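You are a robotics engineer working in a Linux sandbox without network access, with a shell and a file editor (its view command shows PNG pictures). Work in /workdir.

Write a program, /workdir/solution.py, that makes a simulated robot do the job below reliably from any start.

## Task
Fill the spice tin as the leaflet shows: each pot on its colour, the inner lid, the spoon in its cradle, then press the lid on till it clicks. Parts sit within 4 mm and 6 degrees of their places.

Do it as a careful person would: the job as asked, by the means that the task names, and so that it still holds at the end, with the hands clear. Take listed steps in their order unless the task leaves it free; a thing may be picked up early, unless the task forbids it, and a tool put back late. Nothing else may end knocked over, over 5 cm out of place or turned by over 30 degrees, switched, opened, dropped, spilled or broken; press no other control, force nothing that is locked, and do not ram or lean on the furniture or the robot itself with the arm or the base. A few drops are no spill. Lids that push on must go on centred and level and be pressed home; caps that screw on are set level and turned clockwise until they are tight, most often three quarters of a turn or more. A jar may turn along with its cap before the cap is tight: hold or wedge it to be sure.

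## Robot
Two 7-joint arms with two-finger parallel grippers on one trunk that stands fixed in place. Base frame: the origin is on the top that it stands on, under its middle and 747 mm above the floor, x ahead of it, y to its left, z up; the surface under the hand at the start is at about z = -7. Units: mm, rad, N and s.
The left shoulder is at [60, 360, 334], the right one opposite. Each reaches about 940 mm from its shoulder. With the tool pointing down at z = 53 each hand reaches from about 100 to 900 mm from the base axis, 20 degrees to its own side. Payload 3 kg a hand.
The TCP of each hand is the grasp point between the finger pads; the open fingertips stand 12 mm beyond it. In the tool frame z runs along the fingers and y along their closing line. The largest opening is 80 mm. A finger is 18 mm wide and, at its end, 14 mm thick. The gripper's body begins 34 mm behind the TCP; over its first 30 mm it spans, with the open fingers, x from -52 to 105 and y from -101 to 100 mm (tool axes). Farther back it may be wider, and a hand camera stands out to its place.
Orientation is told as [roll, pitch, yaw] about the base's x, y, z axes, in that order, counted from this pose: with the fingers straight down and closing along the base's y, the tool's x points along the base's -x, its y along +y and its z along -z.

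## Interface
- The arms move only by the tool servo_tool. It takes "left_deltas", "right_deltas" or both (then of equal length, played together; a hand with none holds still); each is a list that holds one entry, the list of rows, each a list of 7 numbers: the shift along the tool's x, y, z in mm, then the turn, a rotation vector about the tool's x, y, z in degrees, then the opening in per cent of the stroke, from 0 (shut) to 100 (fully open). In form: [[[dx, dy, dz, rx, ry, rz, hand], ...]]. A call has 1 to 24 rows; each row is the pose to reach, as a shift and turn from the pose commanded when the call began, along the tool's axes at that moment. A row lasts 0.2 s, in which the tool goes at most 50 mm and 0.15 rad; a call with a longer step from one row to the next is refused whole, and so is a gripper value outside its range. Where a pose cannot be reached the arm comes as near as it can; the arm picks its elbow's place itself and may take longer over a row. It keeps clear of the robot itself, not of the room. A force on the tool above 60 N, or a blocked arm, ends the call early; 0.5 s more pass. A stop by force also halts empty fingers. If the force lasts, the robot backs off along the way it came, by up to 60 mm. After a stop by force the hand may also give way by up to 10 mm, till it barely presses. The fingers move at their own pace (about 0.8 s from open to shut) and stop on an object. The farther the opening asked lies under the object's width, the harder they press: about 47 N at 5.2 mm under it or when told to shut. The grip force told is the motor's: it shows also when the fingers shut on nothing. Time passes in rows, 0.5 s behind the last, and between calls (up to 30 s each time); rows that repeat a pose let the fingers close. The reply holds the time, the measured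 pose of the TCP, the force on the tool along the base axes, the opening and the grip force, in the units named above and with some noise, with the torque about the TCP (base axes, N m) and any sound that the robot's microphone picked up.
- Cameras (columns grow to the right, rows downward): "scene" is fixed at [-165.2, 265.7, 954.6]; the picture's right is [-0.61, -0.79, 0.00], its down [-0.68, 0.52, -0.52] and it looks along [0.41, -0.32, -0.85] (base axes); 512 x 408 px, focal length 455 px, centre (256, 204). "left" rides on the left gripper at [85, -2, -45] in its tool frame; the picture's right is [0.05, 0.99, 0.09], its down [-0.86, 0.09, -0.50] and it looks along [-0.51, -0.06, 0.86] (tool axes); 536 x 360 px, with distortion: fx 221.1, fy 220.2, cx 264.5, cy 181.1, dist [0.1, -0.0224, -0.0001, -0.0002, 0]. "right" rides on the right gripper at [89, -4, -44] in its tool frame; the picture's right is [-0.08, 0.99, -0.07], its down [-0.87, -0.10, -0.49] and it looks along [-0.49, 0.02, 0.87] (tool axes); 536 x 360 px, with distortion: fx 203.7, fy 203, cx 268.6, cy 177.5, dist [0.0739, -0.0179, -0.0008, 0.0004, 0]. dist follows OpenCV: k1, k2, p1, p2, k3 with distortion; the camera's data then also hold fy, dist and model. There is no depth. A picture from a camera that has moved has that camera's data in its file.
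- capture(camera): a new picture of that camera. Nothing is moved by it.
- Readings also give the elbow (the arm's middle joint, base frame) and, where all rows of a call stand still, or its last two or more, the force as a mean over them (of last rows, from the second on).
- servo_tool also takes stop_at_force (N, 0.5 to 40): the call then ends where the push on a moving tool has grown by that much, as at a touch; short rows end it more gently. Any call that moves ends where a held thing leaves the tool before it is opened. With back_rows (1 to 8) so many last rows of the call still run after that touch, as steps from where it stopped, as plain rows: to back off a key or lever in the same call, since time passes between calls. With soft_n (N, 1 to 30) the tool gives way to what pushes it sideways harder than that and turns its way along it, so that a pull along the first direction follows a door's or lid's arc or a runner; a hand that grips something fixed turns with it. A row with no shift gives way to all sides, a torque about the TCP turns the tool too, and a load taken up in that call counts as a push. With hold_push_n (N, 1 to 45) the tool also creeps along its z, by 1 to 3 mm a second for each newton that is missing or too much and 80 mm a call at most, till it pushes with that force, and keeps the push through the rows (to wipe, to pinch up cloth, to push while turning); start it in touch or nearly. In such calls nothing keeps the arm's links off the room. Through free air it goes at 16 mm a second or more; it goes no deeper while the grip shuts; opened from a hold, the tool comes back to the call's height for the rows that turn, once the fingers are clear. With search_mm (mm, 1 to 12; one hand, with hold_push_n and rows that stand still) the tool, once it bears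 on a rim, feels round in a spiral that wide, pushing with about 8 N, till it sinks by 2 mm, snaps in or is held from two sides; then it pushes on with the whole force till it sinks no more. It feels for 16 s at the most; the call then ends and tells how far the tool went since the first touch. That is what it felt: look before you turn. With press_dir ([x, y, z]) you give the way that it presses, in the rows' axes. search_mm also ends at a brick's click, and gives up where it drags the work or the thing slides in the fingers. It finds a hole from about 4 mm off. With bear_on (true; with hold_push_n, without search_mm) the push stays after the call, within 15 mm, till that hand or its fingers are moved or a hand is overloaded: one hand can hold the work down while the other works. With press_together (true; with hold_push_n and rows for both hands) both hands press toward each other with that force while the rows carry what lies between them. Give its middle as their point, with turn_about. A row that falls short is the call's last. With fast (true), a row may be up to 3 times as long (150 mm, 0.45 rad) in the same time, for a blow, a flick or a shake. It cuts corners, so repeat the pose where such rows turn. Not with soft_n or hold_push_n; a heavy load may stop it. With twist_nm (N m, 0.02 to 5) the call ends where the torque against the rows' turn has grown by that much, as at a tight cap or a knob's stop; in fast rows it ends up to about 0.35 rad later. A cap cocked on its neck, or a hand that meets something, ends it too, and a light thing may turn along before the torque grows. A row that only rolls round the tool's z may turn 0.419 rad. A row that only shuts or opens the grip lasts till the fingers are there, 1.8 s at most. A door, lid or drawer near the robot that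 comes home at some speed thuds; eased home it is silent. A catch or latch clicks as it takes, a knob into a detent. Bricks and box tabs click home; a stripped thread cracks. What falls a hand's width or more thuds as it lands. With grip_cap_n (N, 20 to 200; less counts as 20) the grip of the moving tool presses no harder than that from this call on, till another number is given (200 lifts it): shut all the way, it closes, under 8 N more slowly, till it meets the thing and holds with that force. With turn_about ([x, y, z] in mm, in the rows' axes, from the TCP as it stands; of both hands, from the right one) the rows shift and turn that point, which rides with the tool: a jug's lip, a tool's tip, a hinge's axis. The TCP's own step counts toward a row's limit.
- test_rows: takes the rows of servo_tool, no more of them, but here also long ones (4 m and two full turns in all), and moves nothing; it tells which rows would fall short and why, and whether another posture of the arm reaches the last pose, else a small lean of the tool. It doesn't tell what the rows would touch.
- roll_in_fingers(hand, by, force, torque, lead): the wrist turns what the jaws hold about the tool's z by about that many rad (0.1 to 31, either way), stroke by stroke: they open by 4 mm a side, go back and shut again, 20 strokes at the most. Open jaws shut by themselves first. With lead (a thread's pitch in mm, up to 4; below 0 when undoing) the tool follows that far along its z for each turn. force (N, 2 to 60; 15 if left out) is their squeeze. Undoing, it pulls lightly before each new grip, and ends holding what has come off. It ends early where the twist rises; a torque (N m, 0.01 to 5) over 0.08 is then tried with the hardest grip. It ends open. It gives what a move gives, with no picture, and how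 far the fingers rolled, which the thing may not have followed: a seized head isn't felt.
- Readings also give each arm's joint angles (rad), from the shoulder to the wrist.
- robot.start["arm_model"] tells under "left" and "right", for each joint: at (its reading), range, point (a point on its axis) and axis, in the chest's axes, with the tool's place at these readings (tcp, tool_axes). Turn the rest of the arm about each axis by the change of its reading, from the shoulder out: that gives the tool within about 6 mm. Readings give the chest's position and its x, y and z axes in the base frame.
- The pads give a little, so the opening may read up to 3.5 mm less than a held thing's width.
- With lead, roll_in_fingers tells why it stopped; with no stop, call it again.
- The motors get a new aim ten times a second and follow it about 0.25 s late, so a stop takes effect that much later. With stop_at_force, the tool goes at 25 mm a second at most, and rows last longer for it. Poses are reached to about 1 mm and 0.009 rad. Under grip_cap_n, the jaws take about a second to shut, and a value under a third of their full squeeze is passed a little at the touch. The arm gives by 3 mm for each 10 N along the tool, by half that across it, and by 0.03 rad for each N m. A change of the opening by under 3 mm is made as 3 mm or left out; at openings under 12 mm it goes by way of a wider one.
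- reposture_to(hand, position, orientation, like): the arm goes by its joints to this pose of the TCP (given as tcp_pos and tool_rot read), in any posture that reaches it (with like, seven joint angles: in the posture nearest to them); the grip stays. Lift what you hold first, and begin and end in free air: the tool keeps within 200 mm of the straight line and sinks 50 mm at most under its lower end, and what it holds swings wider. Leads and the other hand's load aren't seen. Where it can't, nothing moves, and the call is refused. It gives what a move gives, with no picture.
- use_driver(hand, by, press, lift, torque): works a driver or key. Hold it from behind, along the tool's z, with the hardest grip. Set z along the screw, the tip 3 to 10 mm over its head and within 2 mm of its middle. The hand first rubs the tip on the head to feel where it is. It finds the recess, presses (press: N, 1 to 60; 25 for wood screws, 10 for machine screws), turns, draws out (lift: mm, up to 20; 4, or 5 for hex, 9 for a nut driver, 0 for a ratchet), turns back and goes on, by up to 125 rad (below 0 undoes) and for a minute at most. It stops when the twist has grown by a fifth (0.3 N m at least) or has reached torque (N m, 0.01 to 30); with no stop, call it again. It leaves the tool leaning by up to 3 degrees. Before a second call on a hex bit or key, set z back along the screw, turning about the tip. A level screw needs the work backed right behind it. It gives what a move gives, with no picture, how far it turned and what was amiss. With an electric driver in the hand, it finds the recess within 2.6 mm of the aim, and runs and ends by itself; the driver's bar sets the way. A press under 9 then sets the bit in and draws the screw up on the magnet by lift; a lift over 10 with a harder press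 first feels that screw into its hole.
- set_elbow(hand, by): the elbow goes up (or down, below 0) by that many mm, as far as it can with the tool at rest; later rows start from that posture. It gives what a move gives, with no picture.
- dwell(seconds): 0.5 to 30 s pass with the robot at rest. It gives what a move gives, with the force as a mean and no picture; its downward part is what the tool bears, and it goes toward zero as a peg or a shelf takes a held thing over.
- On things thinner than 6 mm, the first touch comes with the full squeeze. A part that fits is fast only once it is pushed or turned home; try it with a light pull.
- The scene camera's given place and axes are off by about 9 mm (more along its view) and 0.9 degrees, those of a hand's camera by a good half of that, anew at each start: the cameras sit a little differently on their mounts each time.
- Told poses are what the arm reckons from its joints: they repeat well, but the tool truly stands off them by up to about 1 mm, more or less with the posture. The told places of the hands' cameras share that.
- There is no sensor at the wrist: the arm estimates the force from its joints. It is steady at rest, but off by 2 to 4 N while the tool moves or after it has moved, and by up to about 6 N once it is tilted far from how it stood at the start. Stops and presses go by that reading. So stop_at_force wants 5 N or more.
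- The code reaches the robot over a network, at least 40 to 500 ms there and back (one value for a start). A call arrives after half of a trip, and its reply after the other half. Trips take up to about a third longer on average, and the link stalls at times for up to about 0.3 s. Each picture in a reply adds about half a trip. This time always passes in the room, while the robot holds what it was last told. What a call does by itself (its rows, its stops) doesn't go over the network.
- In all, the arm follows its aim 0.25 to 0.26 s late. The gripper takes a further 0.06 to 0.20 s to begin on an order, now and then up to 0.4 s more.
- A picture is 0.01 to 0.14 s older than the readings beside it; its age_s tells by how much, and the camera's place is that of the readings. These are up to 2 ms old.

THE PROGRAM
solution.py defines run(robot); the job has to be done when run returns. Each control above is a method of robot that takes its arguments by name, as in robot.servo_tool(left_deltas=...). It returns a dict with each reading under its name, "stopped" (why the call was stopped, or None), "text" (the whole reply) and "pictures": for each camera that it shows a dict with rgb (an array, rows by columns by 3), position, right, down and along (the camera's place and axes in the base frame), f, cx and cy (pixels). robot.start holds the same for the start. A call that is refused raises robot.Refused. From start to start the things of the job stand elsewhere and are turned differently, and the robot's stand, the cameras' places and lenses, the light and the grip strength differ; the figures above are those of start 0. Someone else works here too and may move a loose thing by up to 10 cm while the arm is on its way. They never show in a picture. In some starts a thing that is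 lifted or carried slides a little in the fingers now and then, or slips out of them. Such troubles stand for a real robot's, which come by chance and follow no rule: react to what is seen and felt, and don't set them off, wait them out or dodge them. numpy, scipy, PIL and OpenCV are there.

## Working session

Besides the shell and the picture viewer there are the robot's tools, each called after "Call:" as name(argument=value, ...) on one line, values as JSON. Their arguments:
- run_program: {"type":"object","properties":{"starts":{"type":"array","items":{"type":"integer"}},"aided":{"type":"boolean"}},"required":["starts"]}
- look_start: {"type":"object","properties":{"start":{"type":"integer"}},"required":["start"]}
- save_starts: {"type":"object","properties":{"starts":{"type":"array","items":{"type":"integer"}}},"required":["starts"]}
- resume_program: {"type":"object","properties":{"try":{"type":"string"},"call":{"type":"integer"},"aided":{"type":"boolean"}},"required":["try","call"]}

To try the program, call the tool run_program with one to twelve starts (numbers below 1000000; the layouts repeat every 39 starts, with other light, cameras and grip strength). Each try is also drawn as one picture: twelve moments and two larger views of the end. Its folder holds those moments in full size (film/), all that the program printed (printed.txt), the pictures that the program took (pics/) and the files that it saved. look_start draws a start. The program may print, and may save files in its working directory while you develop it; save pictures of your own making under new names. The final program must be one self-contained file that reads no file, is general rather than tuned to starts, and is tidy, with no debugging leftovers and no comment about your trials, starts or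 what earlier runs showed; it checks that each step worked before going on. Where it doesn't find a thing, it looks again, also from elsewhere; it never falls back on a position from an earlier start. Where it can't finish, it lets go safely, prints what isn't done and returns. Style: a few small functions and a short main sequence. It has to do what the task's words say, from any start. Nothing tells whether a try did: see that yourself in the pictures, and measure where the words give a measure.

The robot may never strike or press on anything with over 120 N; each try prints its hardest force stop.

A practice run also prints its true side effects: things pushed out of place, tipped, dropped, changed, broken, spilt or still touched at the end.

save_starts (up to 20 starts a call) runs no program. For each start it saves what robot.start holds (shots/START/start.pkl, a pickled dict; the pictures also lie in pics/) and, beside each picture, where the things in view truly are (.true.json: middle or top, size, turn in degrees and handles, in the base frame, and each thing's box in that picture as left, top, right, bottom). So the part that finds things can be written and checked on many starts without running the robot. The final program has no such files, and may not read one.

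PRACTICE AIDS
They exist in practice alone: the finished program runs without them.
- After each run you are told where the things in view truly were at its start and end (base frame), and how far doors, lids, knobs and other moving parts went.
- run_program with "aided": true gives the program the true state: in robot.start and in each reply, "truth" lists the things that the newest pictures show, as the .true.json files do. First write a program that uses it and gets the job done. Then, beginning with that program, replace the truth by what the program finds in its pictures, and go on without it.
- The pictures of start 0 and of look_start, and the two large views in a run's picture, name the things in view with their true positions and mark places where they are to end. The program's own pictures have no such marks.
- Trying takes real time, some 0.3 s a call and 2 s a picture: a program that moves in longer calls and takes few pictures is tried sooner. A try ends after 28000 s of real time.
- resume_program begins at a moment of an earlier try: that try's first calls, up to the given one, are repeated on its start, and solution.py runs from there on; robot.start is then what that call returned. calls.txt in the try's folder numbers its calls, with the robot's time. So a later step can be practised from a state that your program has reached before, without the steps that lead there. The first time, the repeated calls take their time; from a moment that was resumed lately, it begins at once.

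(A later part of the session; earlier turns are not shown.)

View /workdir/runs/062_start1232/film.png

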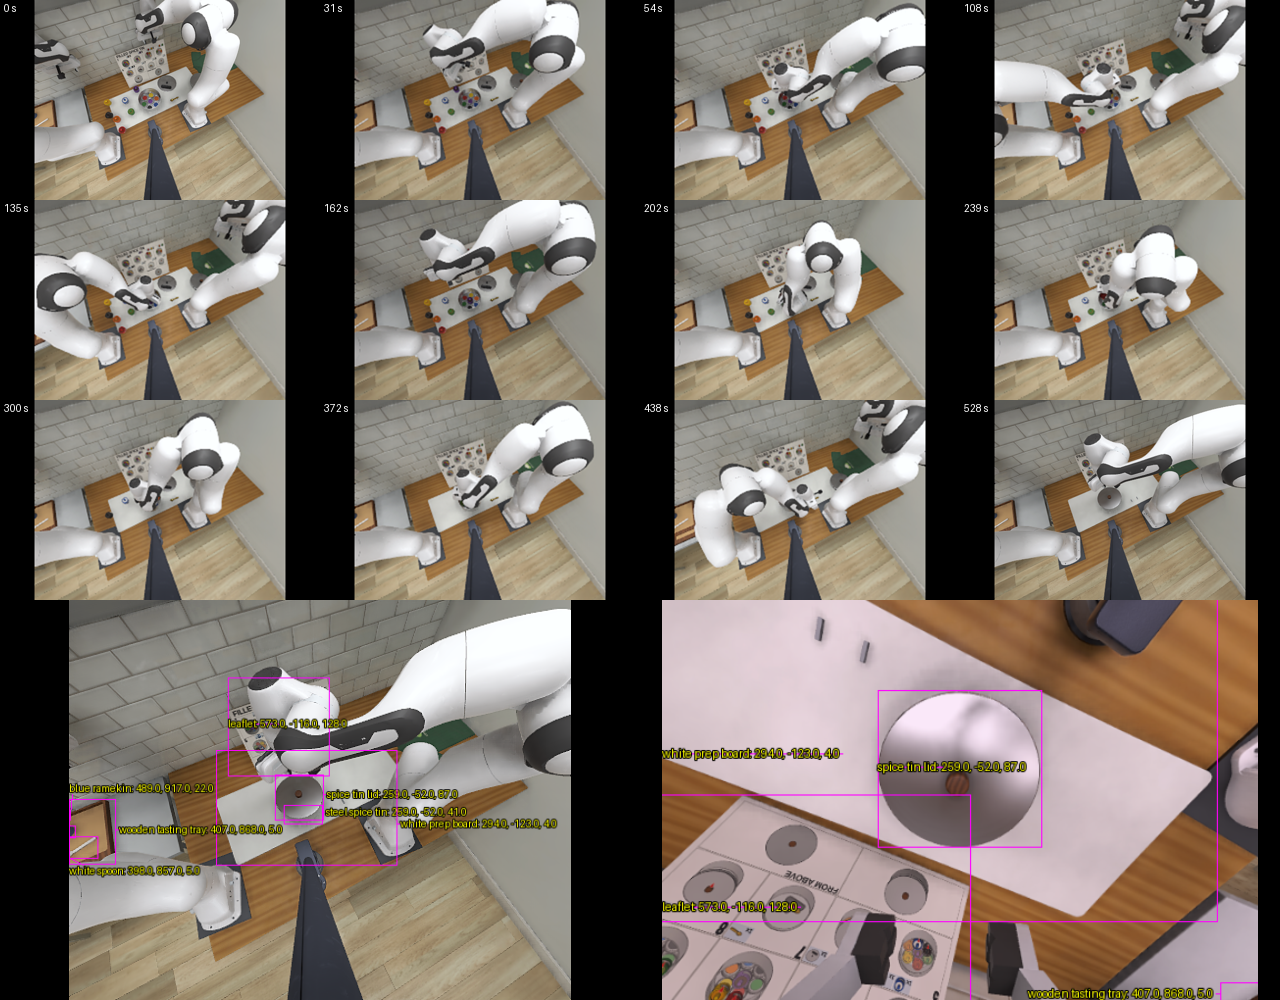

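```bash
cd /workdir; cmp solution.py tmp/solution_060.py && echo same; grep -l "near the robot" runs/*/log.txt; grep -h -B6 -A6 "near the robot" $(grep -l "near the robot" runs/*/log.txt | tail -1) | cut -c1-330 | head -60
```

```text
same
runs/024_start23/log.txt
 151.1      repos l [500.2 618.2 319.9] rot [-0.  0. 30.] F [-0.6 -0.6  1.6] w 23.1 q [ 0.6 -0.2 -1.1  2.2 -0.2  1.   0.2] 
 155.9      repos r [ 93.5 118.2 319.5] rot [ -0.   0. 110.] F [-1.   0.9  0. ] w 80.1 q [ 1.5 -0.2  0.   2.3 -0.   1.  -0.4] 
 155.9      test right hand would fall short: row 7 (row 7: the arm would meet the robot's body; short by 34.0 mm and 0.0 rad; another posture of the arm reaches the last pose)
 158.3      servo r [100.7 230.2 141.7] rot [  0. -30.  80.] F [-1.5 -0.4  0.8] w 29.7 q [ 1.7  0.4 -0.2  2.4 -0.3 -0.1  0.4] 
 158.3   track #22 ok sc0.69 mm0.13 red pot c[101.5 229.1  31. ] yaw4.5 tilt0.0 ERR [ 0.5 -0.9 -1. ] ttilt 0 (0.1s)
 160.7      servo r [101.8 229.1 140. ] rot [  0. -30.  79.] F [-1.9  0.6  0.4] w 29.7 q [ 1.7  0.4 -0.2  2.4 -0.3 -0.1  0.4] 
 162.6      servo r [100.5 225.1 125. ] rot [ -0. -30.  80.] F [-1.8  0.  -0.5] w 29.7 q [ 1.7  0.4 -0.3  2.4 -0.3 -0.2  0.4] stops so far: 1 | stopped in row 1 (right hand): the arm was blocked (arm near the robot's body); the commanded pose is now the measured one
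 163.4      servo r [101.9 228.6 140.6] rot [  1. -30.  79.] F [-0.9  0.1 -0.7] w 29.7 q [ 1.7  0.4 -0.2  2.4 -0.3 -0.1  0.4] stops so far: 1
 163.4 TROUBLE the right arm stopped: stopped in row 1 (right hand): the arm was blocked (arm near the robot's body); the commanded pose is now the measured one
 164.5      servo r [ 99.7 216.3 161.1] rot [  1. -30.  79.] F [-1.7  1.2 -0.1] w 29.7 q [ 1.7  0.3 -0.3  2.4 -0.3 -0.1  0.4] stops so far: 1
 165.6      servo r [ 99.9 216.7 161.3] rot [  1. -30.  79.] F [-1.5  1.1 -0.3] w 29.7 q [ 1.7  0.3 -0.3  2.4 -0.3 -0.1  0.4] stops so far: 1
 167.8      servo r [113.  167.1 201.8] rot [ -0.  -9. 101.] F [-1.7  1.6 -0.8] w 29.7 q [ 1.2  0.1  0.2  2.4  0.   0.5 -0.3] stops so far: 1
 167.8      test right hand would fall short: row 6 (row 6: the arm would meet the other arm; short by 7.0 mm and 0.087 rad; no clear posture reaches the last pose from here; it does with the tool turned by [0.192, 0.
 167.8      test right hand would fall short: row 6 (row 6: the arm would meet the other arm; short by 7.0 mm and 0.087 rad; no clear posture reaches the last pose from here; it does with the tool turned by [0.192, 0.
 169.8      servo r [113.4 167.3 320.1] rot [ -0.  -9. 101.] F [-1.   0.2 -0.4] w 29.7 q [ 1.2 -0.1  0.2  2.3  0.1  0.8 -0.4] stops so far: 1
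```

```bash
cd /workdir; sed -n 85,175p runs/062_start1232/calls.txt | paste - - - ; ls runs/062_start1232/pics | grep png | sed -n 18,50p | paste - - - - - -
```

```text
85 137.5 s servo_tool	86 137.6 s capture	87 137.6 s test_rows
88 138.8 s servo_tool	89 138.8 s capture	90 139.7 s test_rows
91 141.0 s servo_tool	92 144.4 s reposture_to	93 147.8 s reposture_to
94 147.9 s test_rows	95 148.1 s test_rows	96 148.1 s test_rows
97 150.0 s servo_tool	98 150.1 s capture	99 150.3 s test_rows
100 150.4 s test_rows	101 152.1 s servo_tool	102 154.5 s servo_tool
103 155.2 s servo_tool	104 156.3 s servo_tool	105 156.3 s capture
106 156.4 s test_rows	107 158.2 s servo_tool	108 158.2 s capture
109 158.3 s test_rows	110 158.4 s test_rows	111 158.4 s test_rows
112 159.6 s servo_tool	113 162.1 s reposture_to	114 162.1 s test_rows
115 162.2 s test_rows	116 162.2 s test_rows	117 162.2 s test_rows
118 162.3 s test_rows	119 162.3 s test_rows	120 162.4 s test_rows
121 166.8 s servo_tool	122 166.8 s capture	123 166.9 s test_rows
124 169.8 s servo_tool	125 169.9 s capture	126 171.5 s test_rows
127 175.7 s servo_tool	128 175.7 s capture	129 176.2 s test_rows
130 176.3 s test_rows	131 180.4 s servo_tool	132 180.5 s capture
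133 180.8 s test_rows	134 180.8 s test_rows	135 182.6 s servo_tool
136 185.5 s servo_tool	137 185.5 s capture	138 188.6 s servo_tool
139 190.2 s servo_tool	140 191.1 s servo_tool	141 191.2 s test_rows
142 192.5 s servo_tool	143 192.6 s test_rows	144 196.7 s servo_tool
145 196.8 s capture	146 200.3 s servo_tool	147 202.1 s servo_tool
148 204.2 s servo_tool	149 205.6 s servo_tool	150 206.6 s servo_tool
151 206.6 s capture	152 206.7 s test_rows	153 207.8 s servo_tool
154 207.9 s capture	155 209.0 s test_rows	156 209.1 s test_rows
157 214.4 s servo_tool	158 214.5 s capture	159 214.8 s test_rows
160 214.8 s test_rows	161 216.6 s servo_tool	162 219.3 s servo_tool
163 219.3 s capture	164 222.5 s servo_tool	165 224.0 s servo_tool
166 225.0 s servo_tool	167 225.0 s test_rows	168 226.4 s servo_tool
169 226.4 s test_rows	170 230.9 s servo_tool	171 230.9 s capture
172 234.6 s servo_tool	173 236.2 s servo_tool	174 237.9 s servo_tool
175 239.3 s servo_tool		
066_left.png	070_left.png	073_left.png	078_left.png	084_left.png	094_left.png
101_left.png	104_left.png	114_right.png	122_right.png	125_right.png	141_right.png
144_right.png	148_right.png	152_right.png	158_right.png	167_right.png	174_right.png
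177_right.png	182_right.png	187_right.png	196_right.png	203_right.png	206_right.png
214_right.png	220_right.png	229_right.png	235_right.png	238_right.png	243_right.png
248_right.png	256_right.png	263_right.png			
```

Call:
run_program(starts=[1256,1257,1258,1259,1260,1261,1262,1263,1264,1265,1266,1267])

```text
start 1256: the program ran to its end; ended at 520 s after 394 calls; force stops 0; side effects: none; picture: runs/063_start1256/film.png
truly, at the start (base frame, mm): yellow spice pot middle [347.0, 386.0, 26.0], turned 133.0 degrees; red spice pot middle [202.0, 188.0, 38.0], turned 103.0 degrees; green spice pot middle [231.0, 304.0, 38.0], turned 108.0 degrees; black spice pot middle [465.0, 164.0, 38.0], turned 169.0 degrees; blue spice pot middle [385.0, 221.0, 38.0], turned 85.0 degrees; orange spice pot middle [493.0, 44.0, 38.0], turned -21.0 degrees; purple spice pot middle [311.0, 165.0, 38.0], turned 44.0 degrees; flat inner lid middle [467.0, -196.0, 20.0], turned 61.0 degrees; brass spice spoon middle [298.0, -210.0, 19.0], turned 81.0 degrees; spice tin lid middle [335.0, -388.0, 33.0], turned -128.0 degrees; leaflet middle [660.0, -63.0, 132.0], turned -86.0 degrees; white prep board middle [373.0, -84.0, 8.0], turned -85.0 degrees; steel spice tin middle [338.0, -8.0, 49.0], turned -85.0 degrees
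truly, at the end (base frame, mm): black spice pot middle [279.0, 18.0, 42.0], turned -171.0 degrees; orange spice pot middle [344.0, -73.0, 42.0], turned 35.0 degrees; purple spice pot middle [338.0, -9.0, 42.0], turned 37.0 degrees; flat inner lid middle [337.0, -7.0, 82.0], turned -85.0 degrees; brass spice spoon middle [289.0, -13.0, 83.0], turned -85.0 degrees; spice tin lid middle [338.0, -8.0, 99.0], turned -112.0 degrees; steel spice tin middle [338.0, -8.0, 49.0], turned -85.0 degrees; white prep board middle [373.0, -84.0, 8.0], turned -85.0 degrees; leaflet middle [660.0, -63.0, 132.0], turned -86.0 degrees; wooden tasting tray middle [490.0, 928.0, 9.0], turned -87.0 degrees
Done: the tin is filled and its lid has clicked home.

start 1257: the program ran to its end; ended at 623 s after 405 calls; force stops 0; side effects: none; picture: runs/063_start1257/film.png
truly, at the start (base frame, mm): yellow spice pot middle [403.0, 262.0, 34.0], turned 6.0 degrees; red spice pot middle [357.0, 180.0, 34.0], turned 102.0 degrees; green spice pot middle [432.0, 374.0, 23.0], turned -82.0 degrees; black spice pot middle [276.0, 270.0, 34.0], turned -16.0 degrees; blue spice pot middle [503.0, 200.0, 34.0], turned -159.0 degrees; orange spice pot middle [252.0, 176.0, 34.0], turned 160.0 degrees; purple spice pot middle [299.0, 364.0, 23.0], turned -39.0 degrees; flat inner lid middle [424.0, -246.0, 18.0], turned -132.0 degrees; brass spice spoon middle [250.0, -229.0, 19.0], turned -90.0 degrees; spice tin lid middle [292.0, -430.0, 30.0], turned 148.0 degrees; leaflet middle [639.0, -114.0, 130.0], turned -89.0 degrees; steel spice tin middle [331.0, -28.0, 44.0], turned -90.0 degrees; white prep board middle [360.0, -104.0, 6.0], turned -90.0 degrees
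truly, at the end (base frame, mm): spice tin lid middle [332.0, -26.0, 91.0], turned 144.0 degrees; steel spice tin middle [332.0, -26.0, 44.0], turned -90.0 degrees; green t-shirt middle [426.0, -769.0, 0.0], its own corners (two of the hem, then the upper outer ends) [[275.0, -974.0, -1.0], [576.0, -974.0, 0.0], [656.0, -668.0, 0.0], [195.0, -668.0, 0.0]], the middle of its top edge [425.0, -589.0, -1.0], 100% lying open; white prep board middle [360.0, -104.0, 6.0], turned -90.0 degrees; leaflet middle [639.0, -114.0, 130.0], turned -89.0 degrees
Done: the tin is filled and its lid has clicked home.

start 1258: the program ran to its end; ended at 579 s after 372 calls; force stops 0; side effects: none; picture: runs/063_start1258/film.png
truly, at the start (base frame, mm): yellow spice pot middle [291.0, 227.0, 32.0], turned -88.0 degrees; red spice pot middle [358.0, 259.0, 32.0], turned 57.0 degrees; green spice pot middle [439.0, 204.0, 32.0], turned 20.0 degrees; black spice pot middle [312.0, 403.0, 21.0], turned -113.0 degrees; blue spice pot middle [226.0, 145.0, 32.0], turned -96.0 degrees; orange spice pot middle [500.0, 77.0, 32.0], turned -169.0 degrees; purple spice pot middle [230.0, 258.0, 32.0], turned 139.0 degrees; flat inner lid middle [418.0, -204.0, 16.0], turned -10.0 degrees; brass spice spoon middle [260.0, -200.0, 17.0], turned 95.0 degrees; spice tin lid middle [276.0, -429.0, 28.0], turned 66.0 degrees; leaflet middle [648.0, -61.0, 128.0], turned -89.0 degrees; white prep board middle [361.0, -69.0, 4.0], turned -89.0 degrees; steel spice tin middle [331.0, 9.0, 43.0], turned -89.0 degrees
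truly, at the end (base frame, mm): spice tin lid middle [330.0, 10.0, 91.0], turned 59.0 degrees; white prep board middle [361.0, -69.0, 4.0], turned -89.0 degrees; green t-shirt middle [440.0, -732.0, -2.0], its own corners (two of the hem, then the upper outer ends) [[294.0, -940.0, -3.0], [595.0, -934.0, -2.0], [668.0, -626.0, -2.0], [208.0, -636.0, -2.0]], the middle of its top edge [437.0, -552.0, -3.0], 100% lying open; leaflet middle [648.0, -61.0, 128.0], turned -89.0 degrees
Done: the tin is filled and its lid has clicked home.

start 1259: the program ran to its end; ended at 632 s after 396 calls; force stops 0; side effects: none; picture: runs/063_start1259/film.png
truly, at the start (base frame, mm): yellow spice pot middle [486.0, 67.0, 36.0], turned 33.0 degrees; red spice pot middle [501.0, -73.0, 36.0], turned 39.0 degrees; green spice pot middle [334.0, 300.0, 24.0], turned 64.0 degrees; black spice pot middle [279.0, 161.0, 36.0], turned 60.0 degrees; blue spice pot middle [331.0, 203.0, 36.0], turned 148.0 degrees; orange spice pot middle [277.0, 59.0, 36.0], turned -116.0 degrees; purple spice pot middle [447.0, 272.0, 24.0], turned -90.0 degrees; flat inner lid middle [415.0, -306.0, 19.0], turned 6.0 degrees; brass spice spoon middle [224.0, -286.0, 20.0], turned -93.0 degrees; spice tin lid middle [229.0, -564.0, 29.0], turned 159.0 degrees; leaflet middle [628.0, -167.0, 131.0], turned -93.0 degrees; steel spice tin middle [316.0, -91.0, 46.0], turned -93.0 degrees; white prep board middle [342.0, -168.0, 7.0], turned -93.0 degrees
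truly, at the end (base frame, mm): flat inner lid middle [318.0, -91.0, 78.0], turned -94.0 degrees; brass spice spoon middle [270.0, -88.0, 79.0], turned -93.0 degrees; spice tin lid middle [317.0, -91.0, 95.0], turned -135.0 degrees; steel spice tin middle [317.0, -91.0, 46.0], turned -93.0 degrees; white prep board middle [342.0, -168.0, 7.0], turned -93.0 degrees; leaflet middle [628.0, -167.0, 131.0], turned -93.0 degrees; white spoon middle [582.0, 844.0, 8.0], turned -129.0 degrees; blue ramekin middle [682.0, 829.0, 22.0], turned -93.0 degrees; wooden tasting tray middle [595.0, 842.0, 8.0], turned -144.0 degrees
Done: the tin is filled and its lid has clicked home.

start 1260: the program ran to its end; ended at 674 s after 392 calls; force stops 0; side effects: none; picture: runs/063_start1260/film.png
truly, at the start (base frame, mm): yellow spice pot middle [454.0, 320.0, 28.0], turned -175.0 degrees; red spice pot middle [350.0, 130.0, 33.0], turned 126.0 degrees; green spice pot middle [274.0, 146.0, 33.0], turned -3.0 degrees; black spice pot middle [296.0, 338.0, 21.0], turned -99.0 degrees; blue spice pot middle [378.0, 355.0, 21.0], turned -108.0 degrees; orange spice pot middle [229.0, 214.0, 33.0], turned 74.0 degrees; purple spice pot middle [453.0, 170.0, 33.0], turned 135.0 degrees; flat inner lid middle [441.0, -230.0, 15.0], turned 97.0 degrees; brass spice spoon middle [256.0, -236.0, 16.0], turned -89.0 degrees; spice tin lid middle [311.0, -421.0, 28.0], turned 30.0 degrees; leaflet middle [650.0, -101.0, 126.0], turned -88.0 degrees; white prep board middle [361.0, -112.0, 3.0], turned -89.0 degrees; steel spice tin middle [331.0, -38.0, 44.0], turned -89.0 degrees
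truly, at the end (base frame, mm): spice tin lid middle [331.0, -37.0, 95.0], turned 25.0 degrees; steel spice tin middle [331.0, -37.0, 44.0], turned -89.0 degrees; white prep board middle [361.0, -112.0, 3.0], turned -89.0 degrees; green t-shirt middle [441.0, -776.0, -4.0], its own corners (two of the hem, then the upper outer ends) [[295.0, -984.0, -5.0], [596.0, -977.0, -4.0], [669.0, -670.0, -3.0], [208.0, -680.0, -3.0]], the middle of its top edge [437.0, -596.0, -5.0], 100% lying open; leaflet middle [650.0, -101.0, 126.0], turned -88.0 degrees
Mishap with the red pot: the way to the red pot has changed.
Done: the tin is filled and its lid has clicked home.

start 1261: the program ran to its end; ended at 538 s after 409 calls; force stops 0; side effects: none; picture: runs/063_start1261/film.png
truly, at the start (base frame, mm): yellow spice pot middle [376.0, 242.0, 36.0], turned 151.0 degrees; red spice pot middle [230.0, 138.0, 36.0], turned 71.0 degrees; green spice pot middle [463.0, -39.0, 36.0], turned -90.0 degrees; black spice pot middle [492.0, 49.0, 36.0], turned -144.0 degrees; blue spice pot middle [498.0, 155.0, 36.0], turned -81.0 degrees; orange spice pot middle [168.0, 239.0, 31.0], turned -82.0 degrees; purple spice pot middle [461.0, 255.0, 36.0], turned -179.0 degrees; flat inner lid middle [397.0, -290.0, 18.0], turned -109.0 degrees; brass spice spoon middle [237.0, -285.0, 20.0], turned -91.0 degrees; spice tin lid middle [287.0, -569.0, 32.0], turned 113.0 degrees; leaflet middle [637.0, -163.0, 130.0], turned -91.0 degrees; white prep board middle [352.0, -158.0, 6.0], turned -91.0 degrees; steel spice tin middle [324.0, -78.0, 47.0], turned -91.0 degrees
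truly, at the end (base frame, mm): yellow spice pot middle [381.0, -113.0, 40.0], turned 146.0 degrees; red spice pot middle [382.0, -47.0, 40.0], turned -5.0 degrees; green spice pot middle [325.0, -12.0, 40.0], turned -41.0 degrees; black spice pot middle [267.0, -43.0, 40.0], turned -15.0 degrees; blue spice pot middle [266.0, -111.0, 40.0], turned -65.0 degrees; purple spice pot middle [323.0, -79.0, 40.0], turned 175.0 degrees; flat inner lid middle [323.0, -78.0, 81.0], turned -91.0 degrees; spice tin lid middle [324.0, -79.0, 98.0], turned 156.0 degrees; steel spice tin middle [324.0, -79.0, 47.0], turned -91.0 degrees; white prep board middle [352.0, -158.0, 6.0], turned -91.0 degrees; white spoon middle [563.0, 769.0, 8.0], turned -78.0 degrees; wooden tasting tray middle [574.0, 779.0, 8.0], turned -93.0 degrees; leaflet middle [637.0, -163.0, 130.0], turned -91.0 degrees; blue ramekin middle [668.0, 853.0, 24.0], turned -91.0 degrees
Mishap with the lid: the right arm stopped: stopped in row 5 (right hand): the held thing left the tool; the commanded pose is now the measured one.
Done: the tin is filled and its lid has clicked home.

start 1262: the program ran to its end; ended at 531 s after 418 calls; force stops 0; side effects: none; picture: runs/063_start1262/film.png
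truly, at the start (base frame, mm): yellow spice pot middle [486.0, -8.0, 38.0], turned -170.0 degrees; green spice pot middle [267.0, 302.0, 38.0], turned -72.0 degrees; black spice pot middle [383.0, 358.0, 26.0], turned 119.0 degrees; blue spice pot middle [414.0, 190.0, 38.0], turned -154.0 degrees; orange spice pot middle [159.0, 186.0, 38.0], turned -90.0 degrees; purple spice pot middle [419.0, 272.0, 38.0], turned 92.0 degrees; flat inner lid middle [437.0, -258.0, 20.0], turned 10.0 degrees; brass spice spoon middle [261.0, -250.0, 22.0], turned -83.0 degrees; spice tin lid middle [326.0, -469.0, 33.0], turned -32.0 degrees; leaflet middle [644.0, -80.0, 132.0], turned -84.0 degrees
truly, at the end (base frame, mm): flat inner lid middle [318.0, -38.0, 80.0], turned -84.0 degrees; brass spice spoon middle [271.0, -43.0, 81.0], turned -83.0 degrees; spice tin lid middle [319.0, -38.0, 97.0], turned -20.0 degrees; steel spice tin middle [319.0, -38.0, 48.0], turned -83.0 degrees; white prep board middle [357.0, -112.0, 9.0], turned -83.0 degrees; wooden tasting tray middle [431.0, 858.0, 9.0], turned -84.0 degrees; leaflet middle [644.0, -80.0, 132.0], turned -84.0 degrees
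Mishap with the inner lid: the way to the inner lid has changed.
Done: the tin is filled and its lid has clicked home.

start 1263: the program ran to its end; ended at 453 s after 355 calls; force stops 0; side effects: none; picture: runs/063_start1263/film.png
truly, at the start (base frame, mm): yellow spice pot middle [313.0, 674.0, 31.0], turned -57.0 degrees; red spice pot middle [454.0, 524.0, 36.0], turned -167.0 degrees; green spice pot middle [443.0, 378.0, 36.0], turned 171.0 degrees; black spice pot middle [400.0, 716.0, 25.0], turned 39.0 degrees; blue spice pot middle [269.0, 466.0, 36.0], turned 22.0 degrees; orange spice pot middle [229.0, 600.0, 36.0], turned -87.0 degrees; purple spice pot middle [335.0, 490.0, 36.0], turned -173.0 degrees; flat inner lid middle [430.0, 138.0, 19.0], turned -171.0 degrees; brass spice spoon middle [227.0, 121.0, 20.0], turned -88.0 degrees; spice tin lid middle [211.0, -103.0, 29.0], turned -44.0 degrees; leaflet middle [620.0, 240.0, 131.0], turned -87.0 degrees; steel spice tin middle [302.0, 319.0, 47.0], turned -88.0 degrees; white prep board middle [335.0, 246.0, 7.0], turned -88.0 degrees
truly, at the end (base frame, mm): spice tin lid middle [302.0, 319.0, 97.0], turned -35.0 degrees; steel spice tin middle [302.0, 319.0, 47.0], turned -88.0 degrees; white prep board middle [335.0, 246.0, 7.0], turned -88.0 degrees; green t-shirt middle [426.0, -416.0, 0.0], its own corners (two of the hem, then the upper outer ends) [[284.0, -627.0, 0.0], [585.0, -615.0, 1.0], [652.0, -305.0, 1.0], [192.0, -324.0, 1.0]], the middle of its top edge [419.0, -236.0, 0.0], 100% lying open; leaflet middle [620.0, 240.0, 131.0], turned -87.0 degrees
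Done: the tin is filled and its lid has clicked home.

start 1264: the program ran to its end; ended at 512 s after 396 calls; force stops 0; side effects: none; picture: runs/063_start1264/film.png
truly, at the start (base frame, mm): yellow spice pot middle [270.0, 260.0, 31.0], turned 3.0 degrees; red spice pot middle [481.0, -54.0, 31.0], turned 109.0 degrees; green spice pot middle [176.0, 247.0, 31.0], turned 89.0 degrees; black spice pot middle [422.0, 338.0, 19.0], turned -161.0 degrees; blue spice pot middle [473.0, 241.0, 31.0], turned 21.0 degrees; orange spice pot middle [324.0, 190.0, 31.0], turned 141.0 degrees; purple spice pot middle [381.0, 106.0, 31.0], turned -60.0 degrees; flat inner lid middle [458.0, -246.0, 14.0], turned 63.0 degrees; brass spice spoon middle [255.0, -282.0, 16.0], turned 99.0 degrees; leaflet middle [643.0, -175.0, 127.0], turned -85.0 degrees; steel spice tin middle [324.0, -58.0, 40.0], turned -86.0 degrees; white prep board middle [358.0, -135.0, 3.0], turned -86.0 degrees
truly, at the end (base frame, mm): flat inner lid middle [326.0, -57.0, 71.0], turned -86.0 degrees; brass spice spoon middle [280.0, -60.0, 71.0], turned -86.0 degrees; spice tin lid middle [324.0, -57.0, 86.0], turned 9.0 degrees; steel spice tin middle [324.0, -57.0, 40.0], turned -86.0 degrees; white prep board middle [358.0, -135.0, 3.0], turned -86.0 degrees; wooden tasting tray middle [489.0, 850.0, 5.0], turned -89.0 degrees; leaflet middle [643.0, -175.0, 127.0], turned -85.0 degrees
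Mishap with the orange pot: the way to the orange pot has changed.
Done: the tin is filled and its lid has clicked home.

start 1265: the program ran to its end; ended at 510 s after 364 calls; force stops 0; side effects: none; picture: runs/063_start1265/film.png
truly, at the start (base frame, mm): yellow spice pot middle [462.0, 321.0, 21.0], turned -79.0 degrees; red spice pot middle [251.0, 79.0, 33.0], turned -76.0 degrees; green spice pot middle [453.0, 46.0, 33.0], turned 87.0 degrees; black spice pot middle [345.0, 150.0, 33.0], turned -139.0 degrees; blue spice pot middle [456.0, 132.0, 33.0], turned 136.0 degrees; orange spice pot middle [392.0, 198.0, 33.0], turned 178.0 degrees; purple spice pot middle [221.0, 266.0, 33.0], turned 14.0 degrees; flat inner lid middle [412.0, -262.0, 17.0], turned 81.0 degrees; brass spice spoon middle [235.0, -268.0, 19.0], turned -92.0 degrees; spice tin lid middle [283.0, -502.0, 29.0], turned 86.0 degrees; leaflet middle [627.0, -181.0, 129.0], turned -92.0 degrees
truly, at the end (base frame, mm): red spice pot middle [376.0, -38.0, 37.0], turned -96.0 degrees; green spice pot middle [325.0, -6.0, 37.0], turned 84.0 degrees; black spice pot middle [273.0, -35.0, 37.0], turned -146.0 degrees; orange spice pot middle [320.0, -126.0, 37.0], turned -175.0 degrees; purple spice pot middle [323.0, -66.0, 37.0], turned 7.0 degrees; flat inner lid middle [323.0, -65.0, 73.0], turned -93.0 degrees; brass spice spoon middle [278.0, -64.0, 74.0], turned -91.0 degrees; spice tin lid middle [323.0, -66.0, 89.0], turned 142.0 degrees; steel spice tin middle [323.0, -66.0, 43.0], turned -92.0 degrees; white prep board middle [349.0, -145.0, 6.0], turned -92.0 degrees; wooden tasting tray middle [591.0, 793.0, 7.0], turned -88.0 degrees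; white spoon middle [581.0, 783.0, 7.0], turned -73.0 degrees; leaflet middle [627.0, -181.0, 129.0], turned -92.0 degrees; blue ramekin middle [687.0, 858.0, 23.0], turned -92.0 degrees
Done: the tin is filled and its lid has clicked home.

start 1266: the program ran to its end; ended at 578 s after 365 calls; force stops 0; side effects: none; picture: runs/063_start1266/film.png
truly, at the start (base frame, mm): yellow spice pot middle [497.0, -72.0, 34.0], turned 9.0 degrees; red spice pot middle [510.0, 213.0, 34.0], turned 68.0 degrees; green spice pot middle [238.0, 220.0, 34.0], turned 115.0 degrees; black spice pot middle [402.0, 310.0, 22.0], turned 122.0 degrees; blue spice pot middle [320.0, 64.0, 34.0], turned 127.0 degrees; purple spice pot middle [470.0, 133.0, 34.0], turned -8.0 degrees; flat inner lid middle [423.0, -283.0, 17.0], turned 84.0 degrees; spice tin lid middle [262.0, -559.0, 27.0], turned 38.0 degrees; leaflet middle [644.0, -172.0, 128.0], turned -94.0 degrees; white prep board middle [360.0, -151.0, 5.0], turned -94.0 degrees; steel spice tin middle [337.0, -74.0, 44.0], turned -94.0 degrees
truly, at the end (base frame, mm): yellow spice pot middle [388.0, -111.0, 38.0], turned 7.0 degrees; red spice pot middle [393.0, -48.0, 38.0], turned 67.0 degrees; orange spice pot middle [332.0, -139.0, 38.0], turned -10.0 degrees; purple spice pot middle [337.0, -76.0, 38.0], turned -11.0 degrees; flat inner lid middle [338.0, -75.0, 76.0], turned -96.0 degrees; brass spice spoon middle [292.0, -71.0, 77.0], turned -95.0 degrees; spice tin lid middle [337.0, -76.0, 92.0], turned 104.0 degrees; steel spice tin middle [337.0, -76.0, 44.0], turned -94.0 degrees; white prep board middle [360.0, -151.0, 5.0], turned -94.0 degrees; wooden tasting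 tray middle [625.0, 775.0, 6.0], turned -99.0 degrees; white spoon middle [613.0, 766.0, 6.0], turned -84.0 degrees; leaflet middle [644.0, -172.0, 128.0], turned -94.0 degrees
Done: the tin is filled and its lid has clicked home.

start 1267: the program ran to its end; ended at 812 s after 484 calls; force stops 0; side effects: none; picture: runs/063_start1267/film.png
truly, at the start (base frame, mm): yellow spice pot middle [338.0, 269.0, 26.0], turned -74.0 degrees; red spice pot middle [173.0, 135.0, 26.0], turned 31.0 degrees; green spice pot middle [441.0, 183.0, 26.0], turned -104.0 degrees; black spice pot middle [445.0, 288.0, 26.0], turned 13.0 degrees; blue spice pot middle [340.0, 357.0, 15.0], turned -85.0 degrees; orange spice pot middle [476.0, 1.0, 26.0], turned 158.0 degrees; purple spice pot middle [265.0, 215.0, 26.0], turned -76.0 degrees; flat inner lid middle [407.0, -234.0, 10.0], turned 165.0 degrees; brass spice spoon middle [255.0, -251.0, 12.0], turned -57.0 degrees; spice tin lid middle [256.0, -485.0, 20.0], turned -177.0 degrees; leaflet middle [640.0, -90.0, 123.0], turned -85.0 degrees; steel spice tin middle [320.0, -39.0, 36.0], turned -85.0 degrees; white prep board middle [356.0, -115.0, -1.0], turned -85.0 degrees
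truly, at the end (base frame, mm): flat inner lid middle [319.0, -41.0, 66.0], turned -85.0 degrees; brass spice spoon middle [275.0, -43.0, 67.0], turned -86.0 degrees; spice tin lid middle [319.0, -40.0, 82.0], turned -111.0 degrees; steel spice tin middle [319.0, -40.0, 36.0], turned -85.0 degrees; white prep board middle [356.0, -115.0, -1.0], turned -85.0 degrees; white spoon middle [473.0, 863.0, 1.0], turned -70.0 degrees; wooden tasting tray middle [482.0, 875.0, 1.0], turned -85.0 degrees; leaflet middle [640.0, -90.0, 123.0], turned -85.0 degrees; blue ramekin middle [568.0, 925.0, 18.0], turned -85.0 degrees
Mishap with the black pot: the black pot has moved.
Done: the tin is filled and its lid has clicked home.
```

```bash
cd /workdir; python3 tmp/sheet.py 063; python3 tmp/chk.py 063
```

```text
runs/063_start1256 86 [288, 387, 425]
runs/063_start1257 88 [400, 438]
runs/063_start1258 81 [291, 364, 405]
runs/063_start1259 85 [280, 384, 430]
runs/063_start1260 87 [390, 429]
runs/063_start1261 91 [286, 365, 440]
runs/063_start1262 90 [307, 407, 450]
runs/063_start1263 78 [276, 344, 383]
runs/063_start1264 87 [307, 381, 425]
runs/063_start1265 80 [286, 356, 395]
runs/063_start1266 80 [289, 359, 399]
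runs/063_start1267 113 [405, 477, 522]
063_start1256 4 fit [0.8 0.7 0.8] | inner +0.3 deg 1.5 mm | spoon -1.3 deg, 0.5 mm (tin) 1.0 mm (cradle)
063_start1257 4 fit [0.8 0.7 0.8] | inner -0.1 deg 2.4 mm | spoon +1.2 deg, 1.4 mm (tin) 1.4 mm (cradle)
063_start1258 4 fit [0.9 0.7 0.8] | inner +0.7 deg 0.4 mm | spoon +2.8 deg, 0.7 mm (tin) 0.8 mm (cradle)
063_start1259 3 fit [0.8 0.6 0.7] | inner -1.3 deg 1.6 mm | spoon +0.5 deg, 1.2 mm (tin) 0.2 mm (cradle)
063_start1260 3 fit [0.7 0.7 0.7] | inner -1.1 deg 0.8 mm | spoon +0.2 deg, 1.4 mm (tin) 0.1 mm (cradle)
063_start1261 4 fit [0.8 0.7 0.8] | inner +0.2 deg 1.2 mm | spoon +0.5 deg, 0.6 mm (tin) 0.5 mm (cradle)
063_start1262 4 fit [0.8 0.7 0.8] | inner -0.7 deg 0.5 mm | spoon +0.8 deg, 0.9 mm (tin) 0.4 mm (cradle)
063_start1263 4 fit [0.8 0.7 0.8] | inner +0.3 deg 0.8 mm | spoon -0.9 deg, 1.9 mm (tin) 1.3 mm (cradle)
063_start1264 4 fit [0.8 0.7 0.8] | inner +0.3 deg 1.7 mm | spoon +0.5 deg, 1.2 mm (tin) 0.8 mm (cradle)
063_start1265 4 fit [0.9 0.7 0.8] | inner -0.6 deg 1.3 mm | spoon +0.9 deg, 0.9 mm (tin) 1.3 mm (cradle)
063_start1266 2 fit [0.8 0.7 0.8] | inner -1.7 deg 1.3 mm | spoon -2.1 deg, 2.2 mm (tin) 1.1 mm (cradle)
063_start1267 4 fit [0.8 0.6 0.6] | inner +0.3 deg 1.4 mm | spoon -0.4 deg, 0.5 mm (tin) 1.9 mm (cradle)
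```

View /workdir/tmp/sheet_063.png

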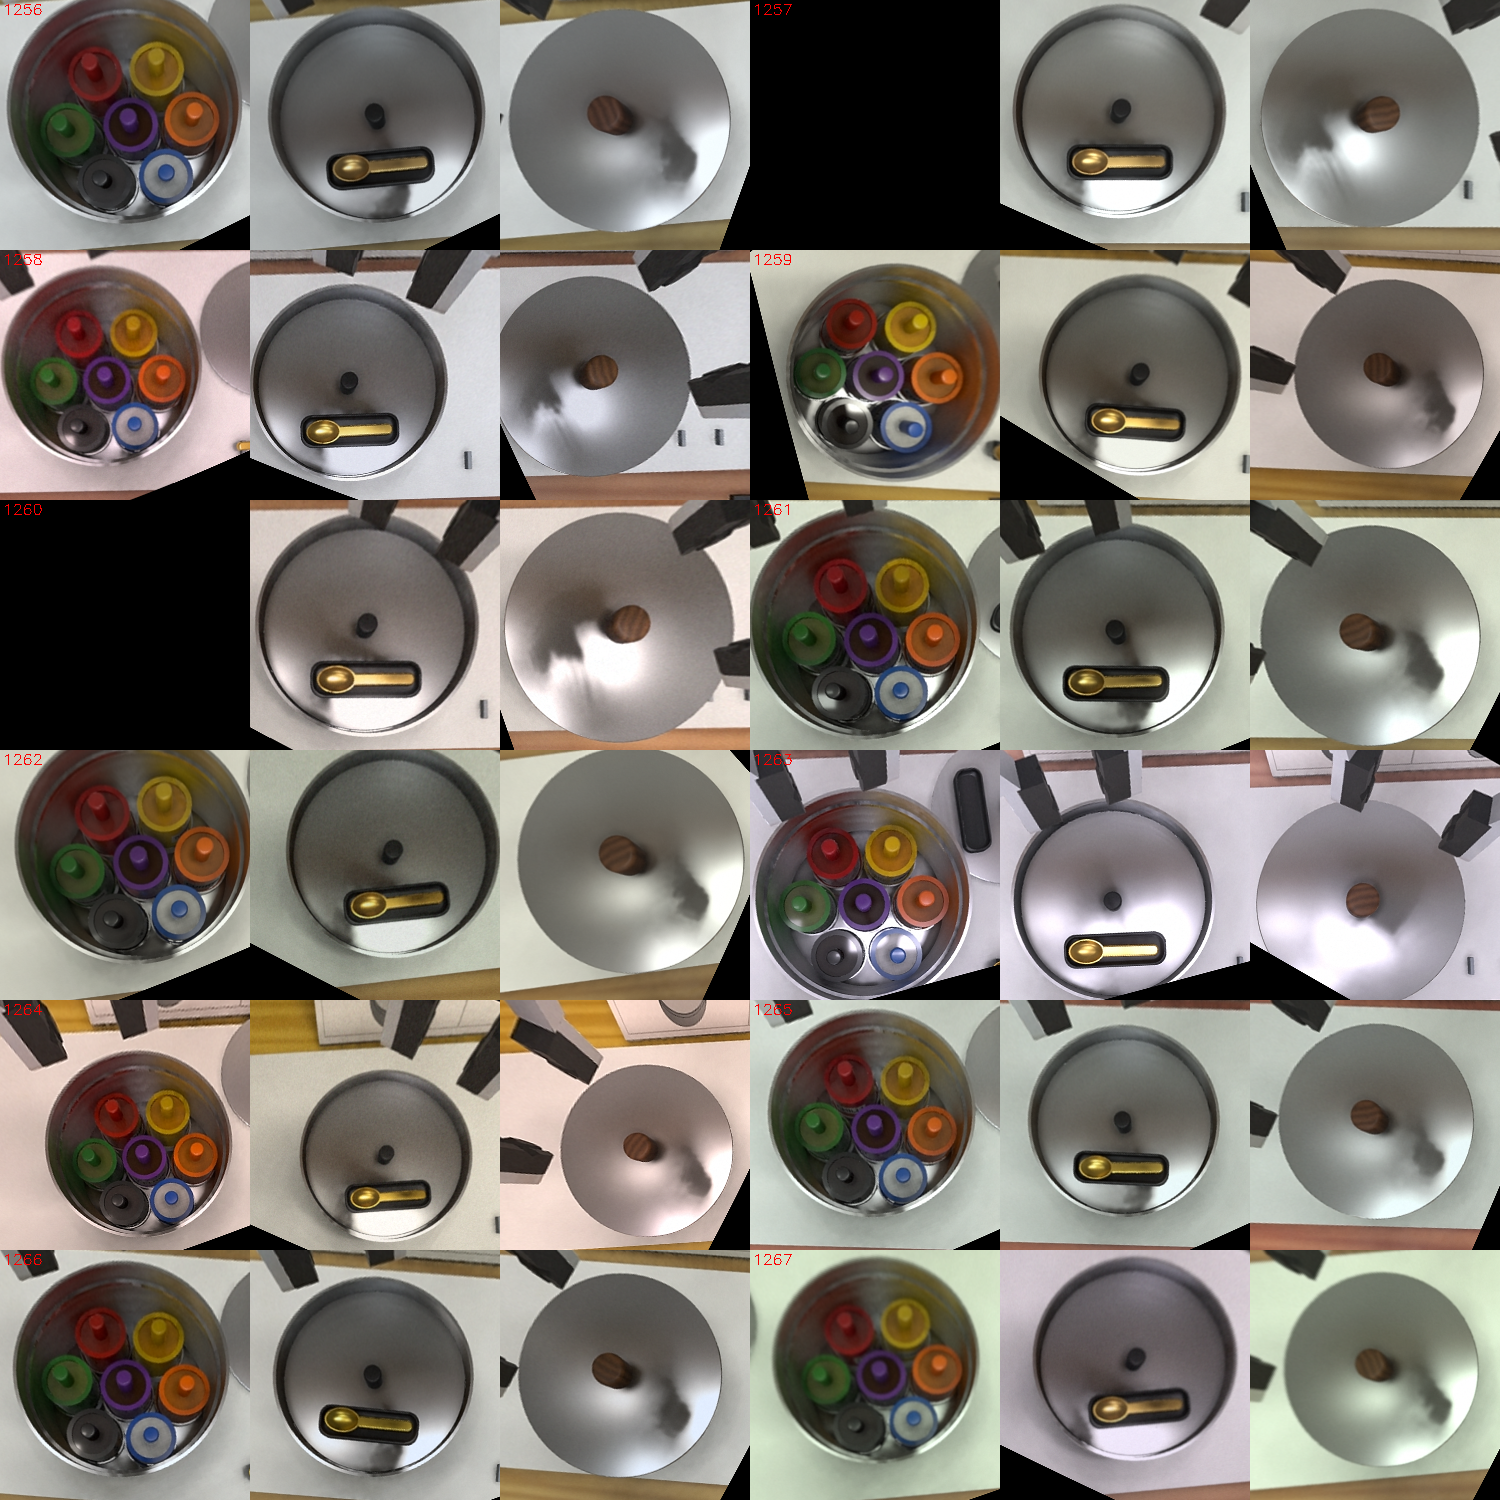

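```bash
cd /workdir; cat tmp/sheet.py | head -40; for s in 1257 1260; do ls runs/063_start$s/pics | grep png | sed -n 52,76p | tr '\n' ' '; echo; done
python3 - <<'E'
import cv2,glob,numpy as np
rows=[]
for s in (1257,1260):
    fs=sorted(glob.glob(f'/workdir/runs/063_start{s}/pics/*.png'))[54:66]
    ims=[]
    for f in fs:
        im=cv2.resize(cv2.imread(f),(402,270)); cv2.putText(im,f'{s} '+f.split('/')[-1],(4,16),0,0.55,(0,0,255),2); ims.append(im)
    for k in range(0,12,4): rows.append(np.hstack(ims[k:k+4]))
cv2.imwrite('/workdir/tmp/pots_063.png',np.vstack(rows))
E
```

```text
"""contact sheet: the layer checks (pots, spoon, lid) of each try, from the program's own pictures"""
import sys,glob,json,os,cv2,numpy as np
def shots(run):
    for f in sorted(glob.glob(run+'/pics/*.json'),key=lambda f:int(os.path.basename(f).split('_')[0])):
        if 'scene' in f or 'true' in f: continue
        d=json.load(open(f)); d['n']=int(os.path.basename(f).split('_')[0]); d['png']=f[:-4]+'png'; yield d
def meet(ds):
    A=np.zeros((3,3));b=np.zeros(3)
    for d in ds:
        u=np.array(d['along']);P=np.eye(3)-np.outer(u,u);A+=P;b+=P@d['position']
    return np.linalg.lstsq(A,b,rcond=None)[0]
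def plan(d,c,z,half=125,px=250):
    g=np.linspace(half,-half,px); X,Y=np.meshgrid(g,g,indexing='ij')
    P=np.dstack([c[0]+X,c[1]+Y,np.full_like(X,z)])-d['position']
    R=np.array([d['right'],d['down'],d['along']]); K=np.array([[d['f'],0,d['cx']],[0,d['fy'],d['cy']],[0,0,1]])
    uv=cv2.projectPoints((P@R.T).reshape(-1,3),np.zeros(3),np.zeros(3),K,np.array(d['dist'],float))[0].reshape(px,px,2)
    return cv2.remap(cv2.imread(d['png']),uv.astype(np.float32),None,cv2.INTER_CUBIC)
rows=[]
for run in sorted(glob.glob('runs/%s_*'%sys.argv[1])):
    S=list(shots(run)); last=S[-3:]
    c=np.mean([np.array(d['position'])+230*np.array(d['along']) for d in last],0)
    ok=[np.linalg.norm(np.array(d['position'])+230*np.array(d['along'])-c)<45 for d in S]
    T=[k for k in range(22,len(S)-2) if all(ok[k:k+3]) and not(k+3<len(S) and ok[k+3])]
    print(run,len(S),[S[k]['n'] for k in T])
    ims=[plan(S[k+1],c,c[2]+z) for k,z in zip(T[-3:],(10,25,40))]
    ims=[np.zeros((250,250,3),np.uint8)]*(3-len(ims))+ims
    im=np.hstack(ims); cv2.putText(im,run.split('start')[1],(2,14),0,0.5,(0,0,255),1); rows.append(im)
rows+=[0*rows[0]]*(len(rows)%2)
cv2.imwrite('tmp/sheet_%s.png'%sys.argv[1],np.vstack([np.hstack(rows[k:k+2]) for k in range(0,len(rows),2)]))
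264_right.png 273_right.png 279_right.png 282_right.png 286_right.png 289_right.png 292_right.png 295_right.png 299_right.png 305_right.png 313_right.png 320_right.png 323_right.png 331_left.png 337_left.png 345_left.png 352_left.png 356_left.png 359_left.png 362_left.png 365_left.png 369_left.png 375_left.png 383_left.png 390_left.png 
255_right.png 259_right.png 265_right.png 273_right.png 280_right.png 283_right.png 287_right.png 293_right.png 301_right.png 308_right.png 311_right.png 314_right.png 317_right.png 320_right.png 323_right.png 328_right.png 333_right.png 342_right.png 348_right.png 351_right.png 360_left.png 365_left.png 373_left.png 381_left.png 384_left.png 
```

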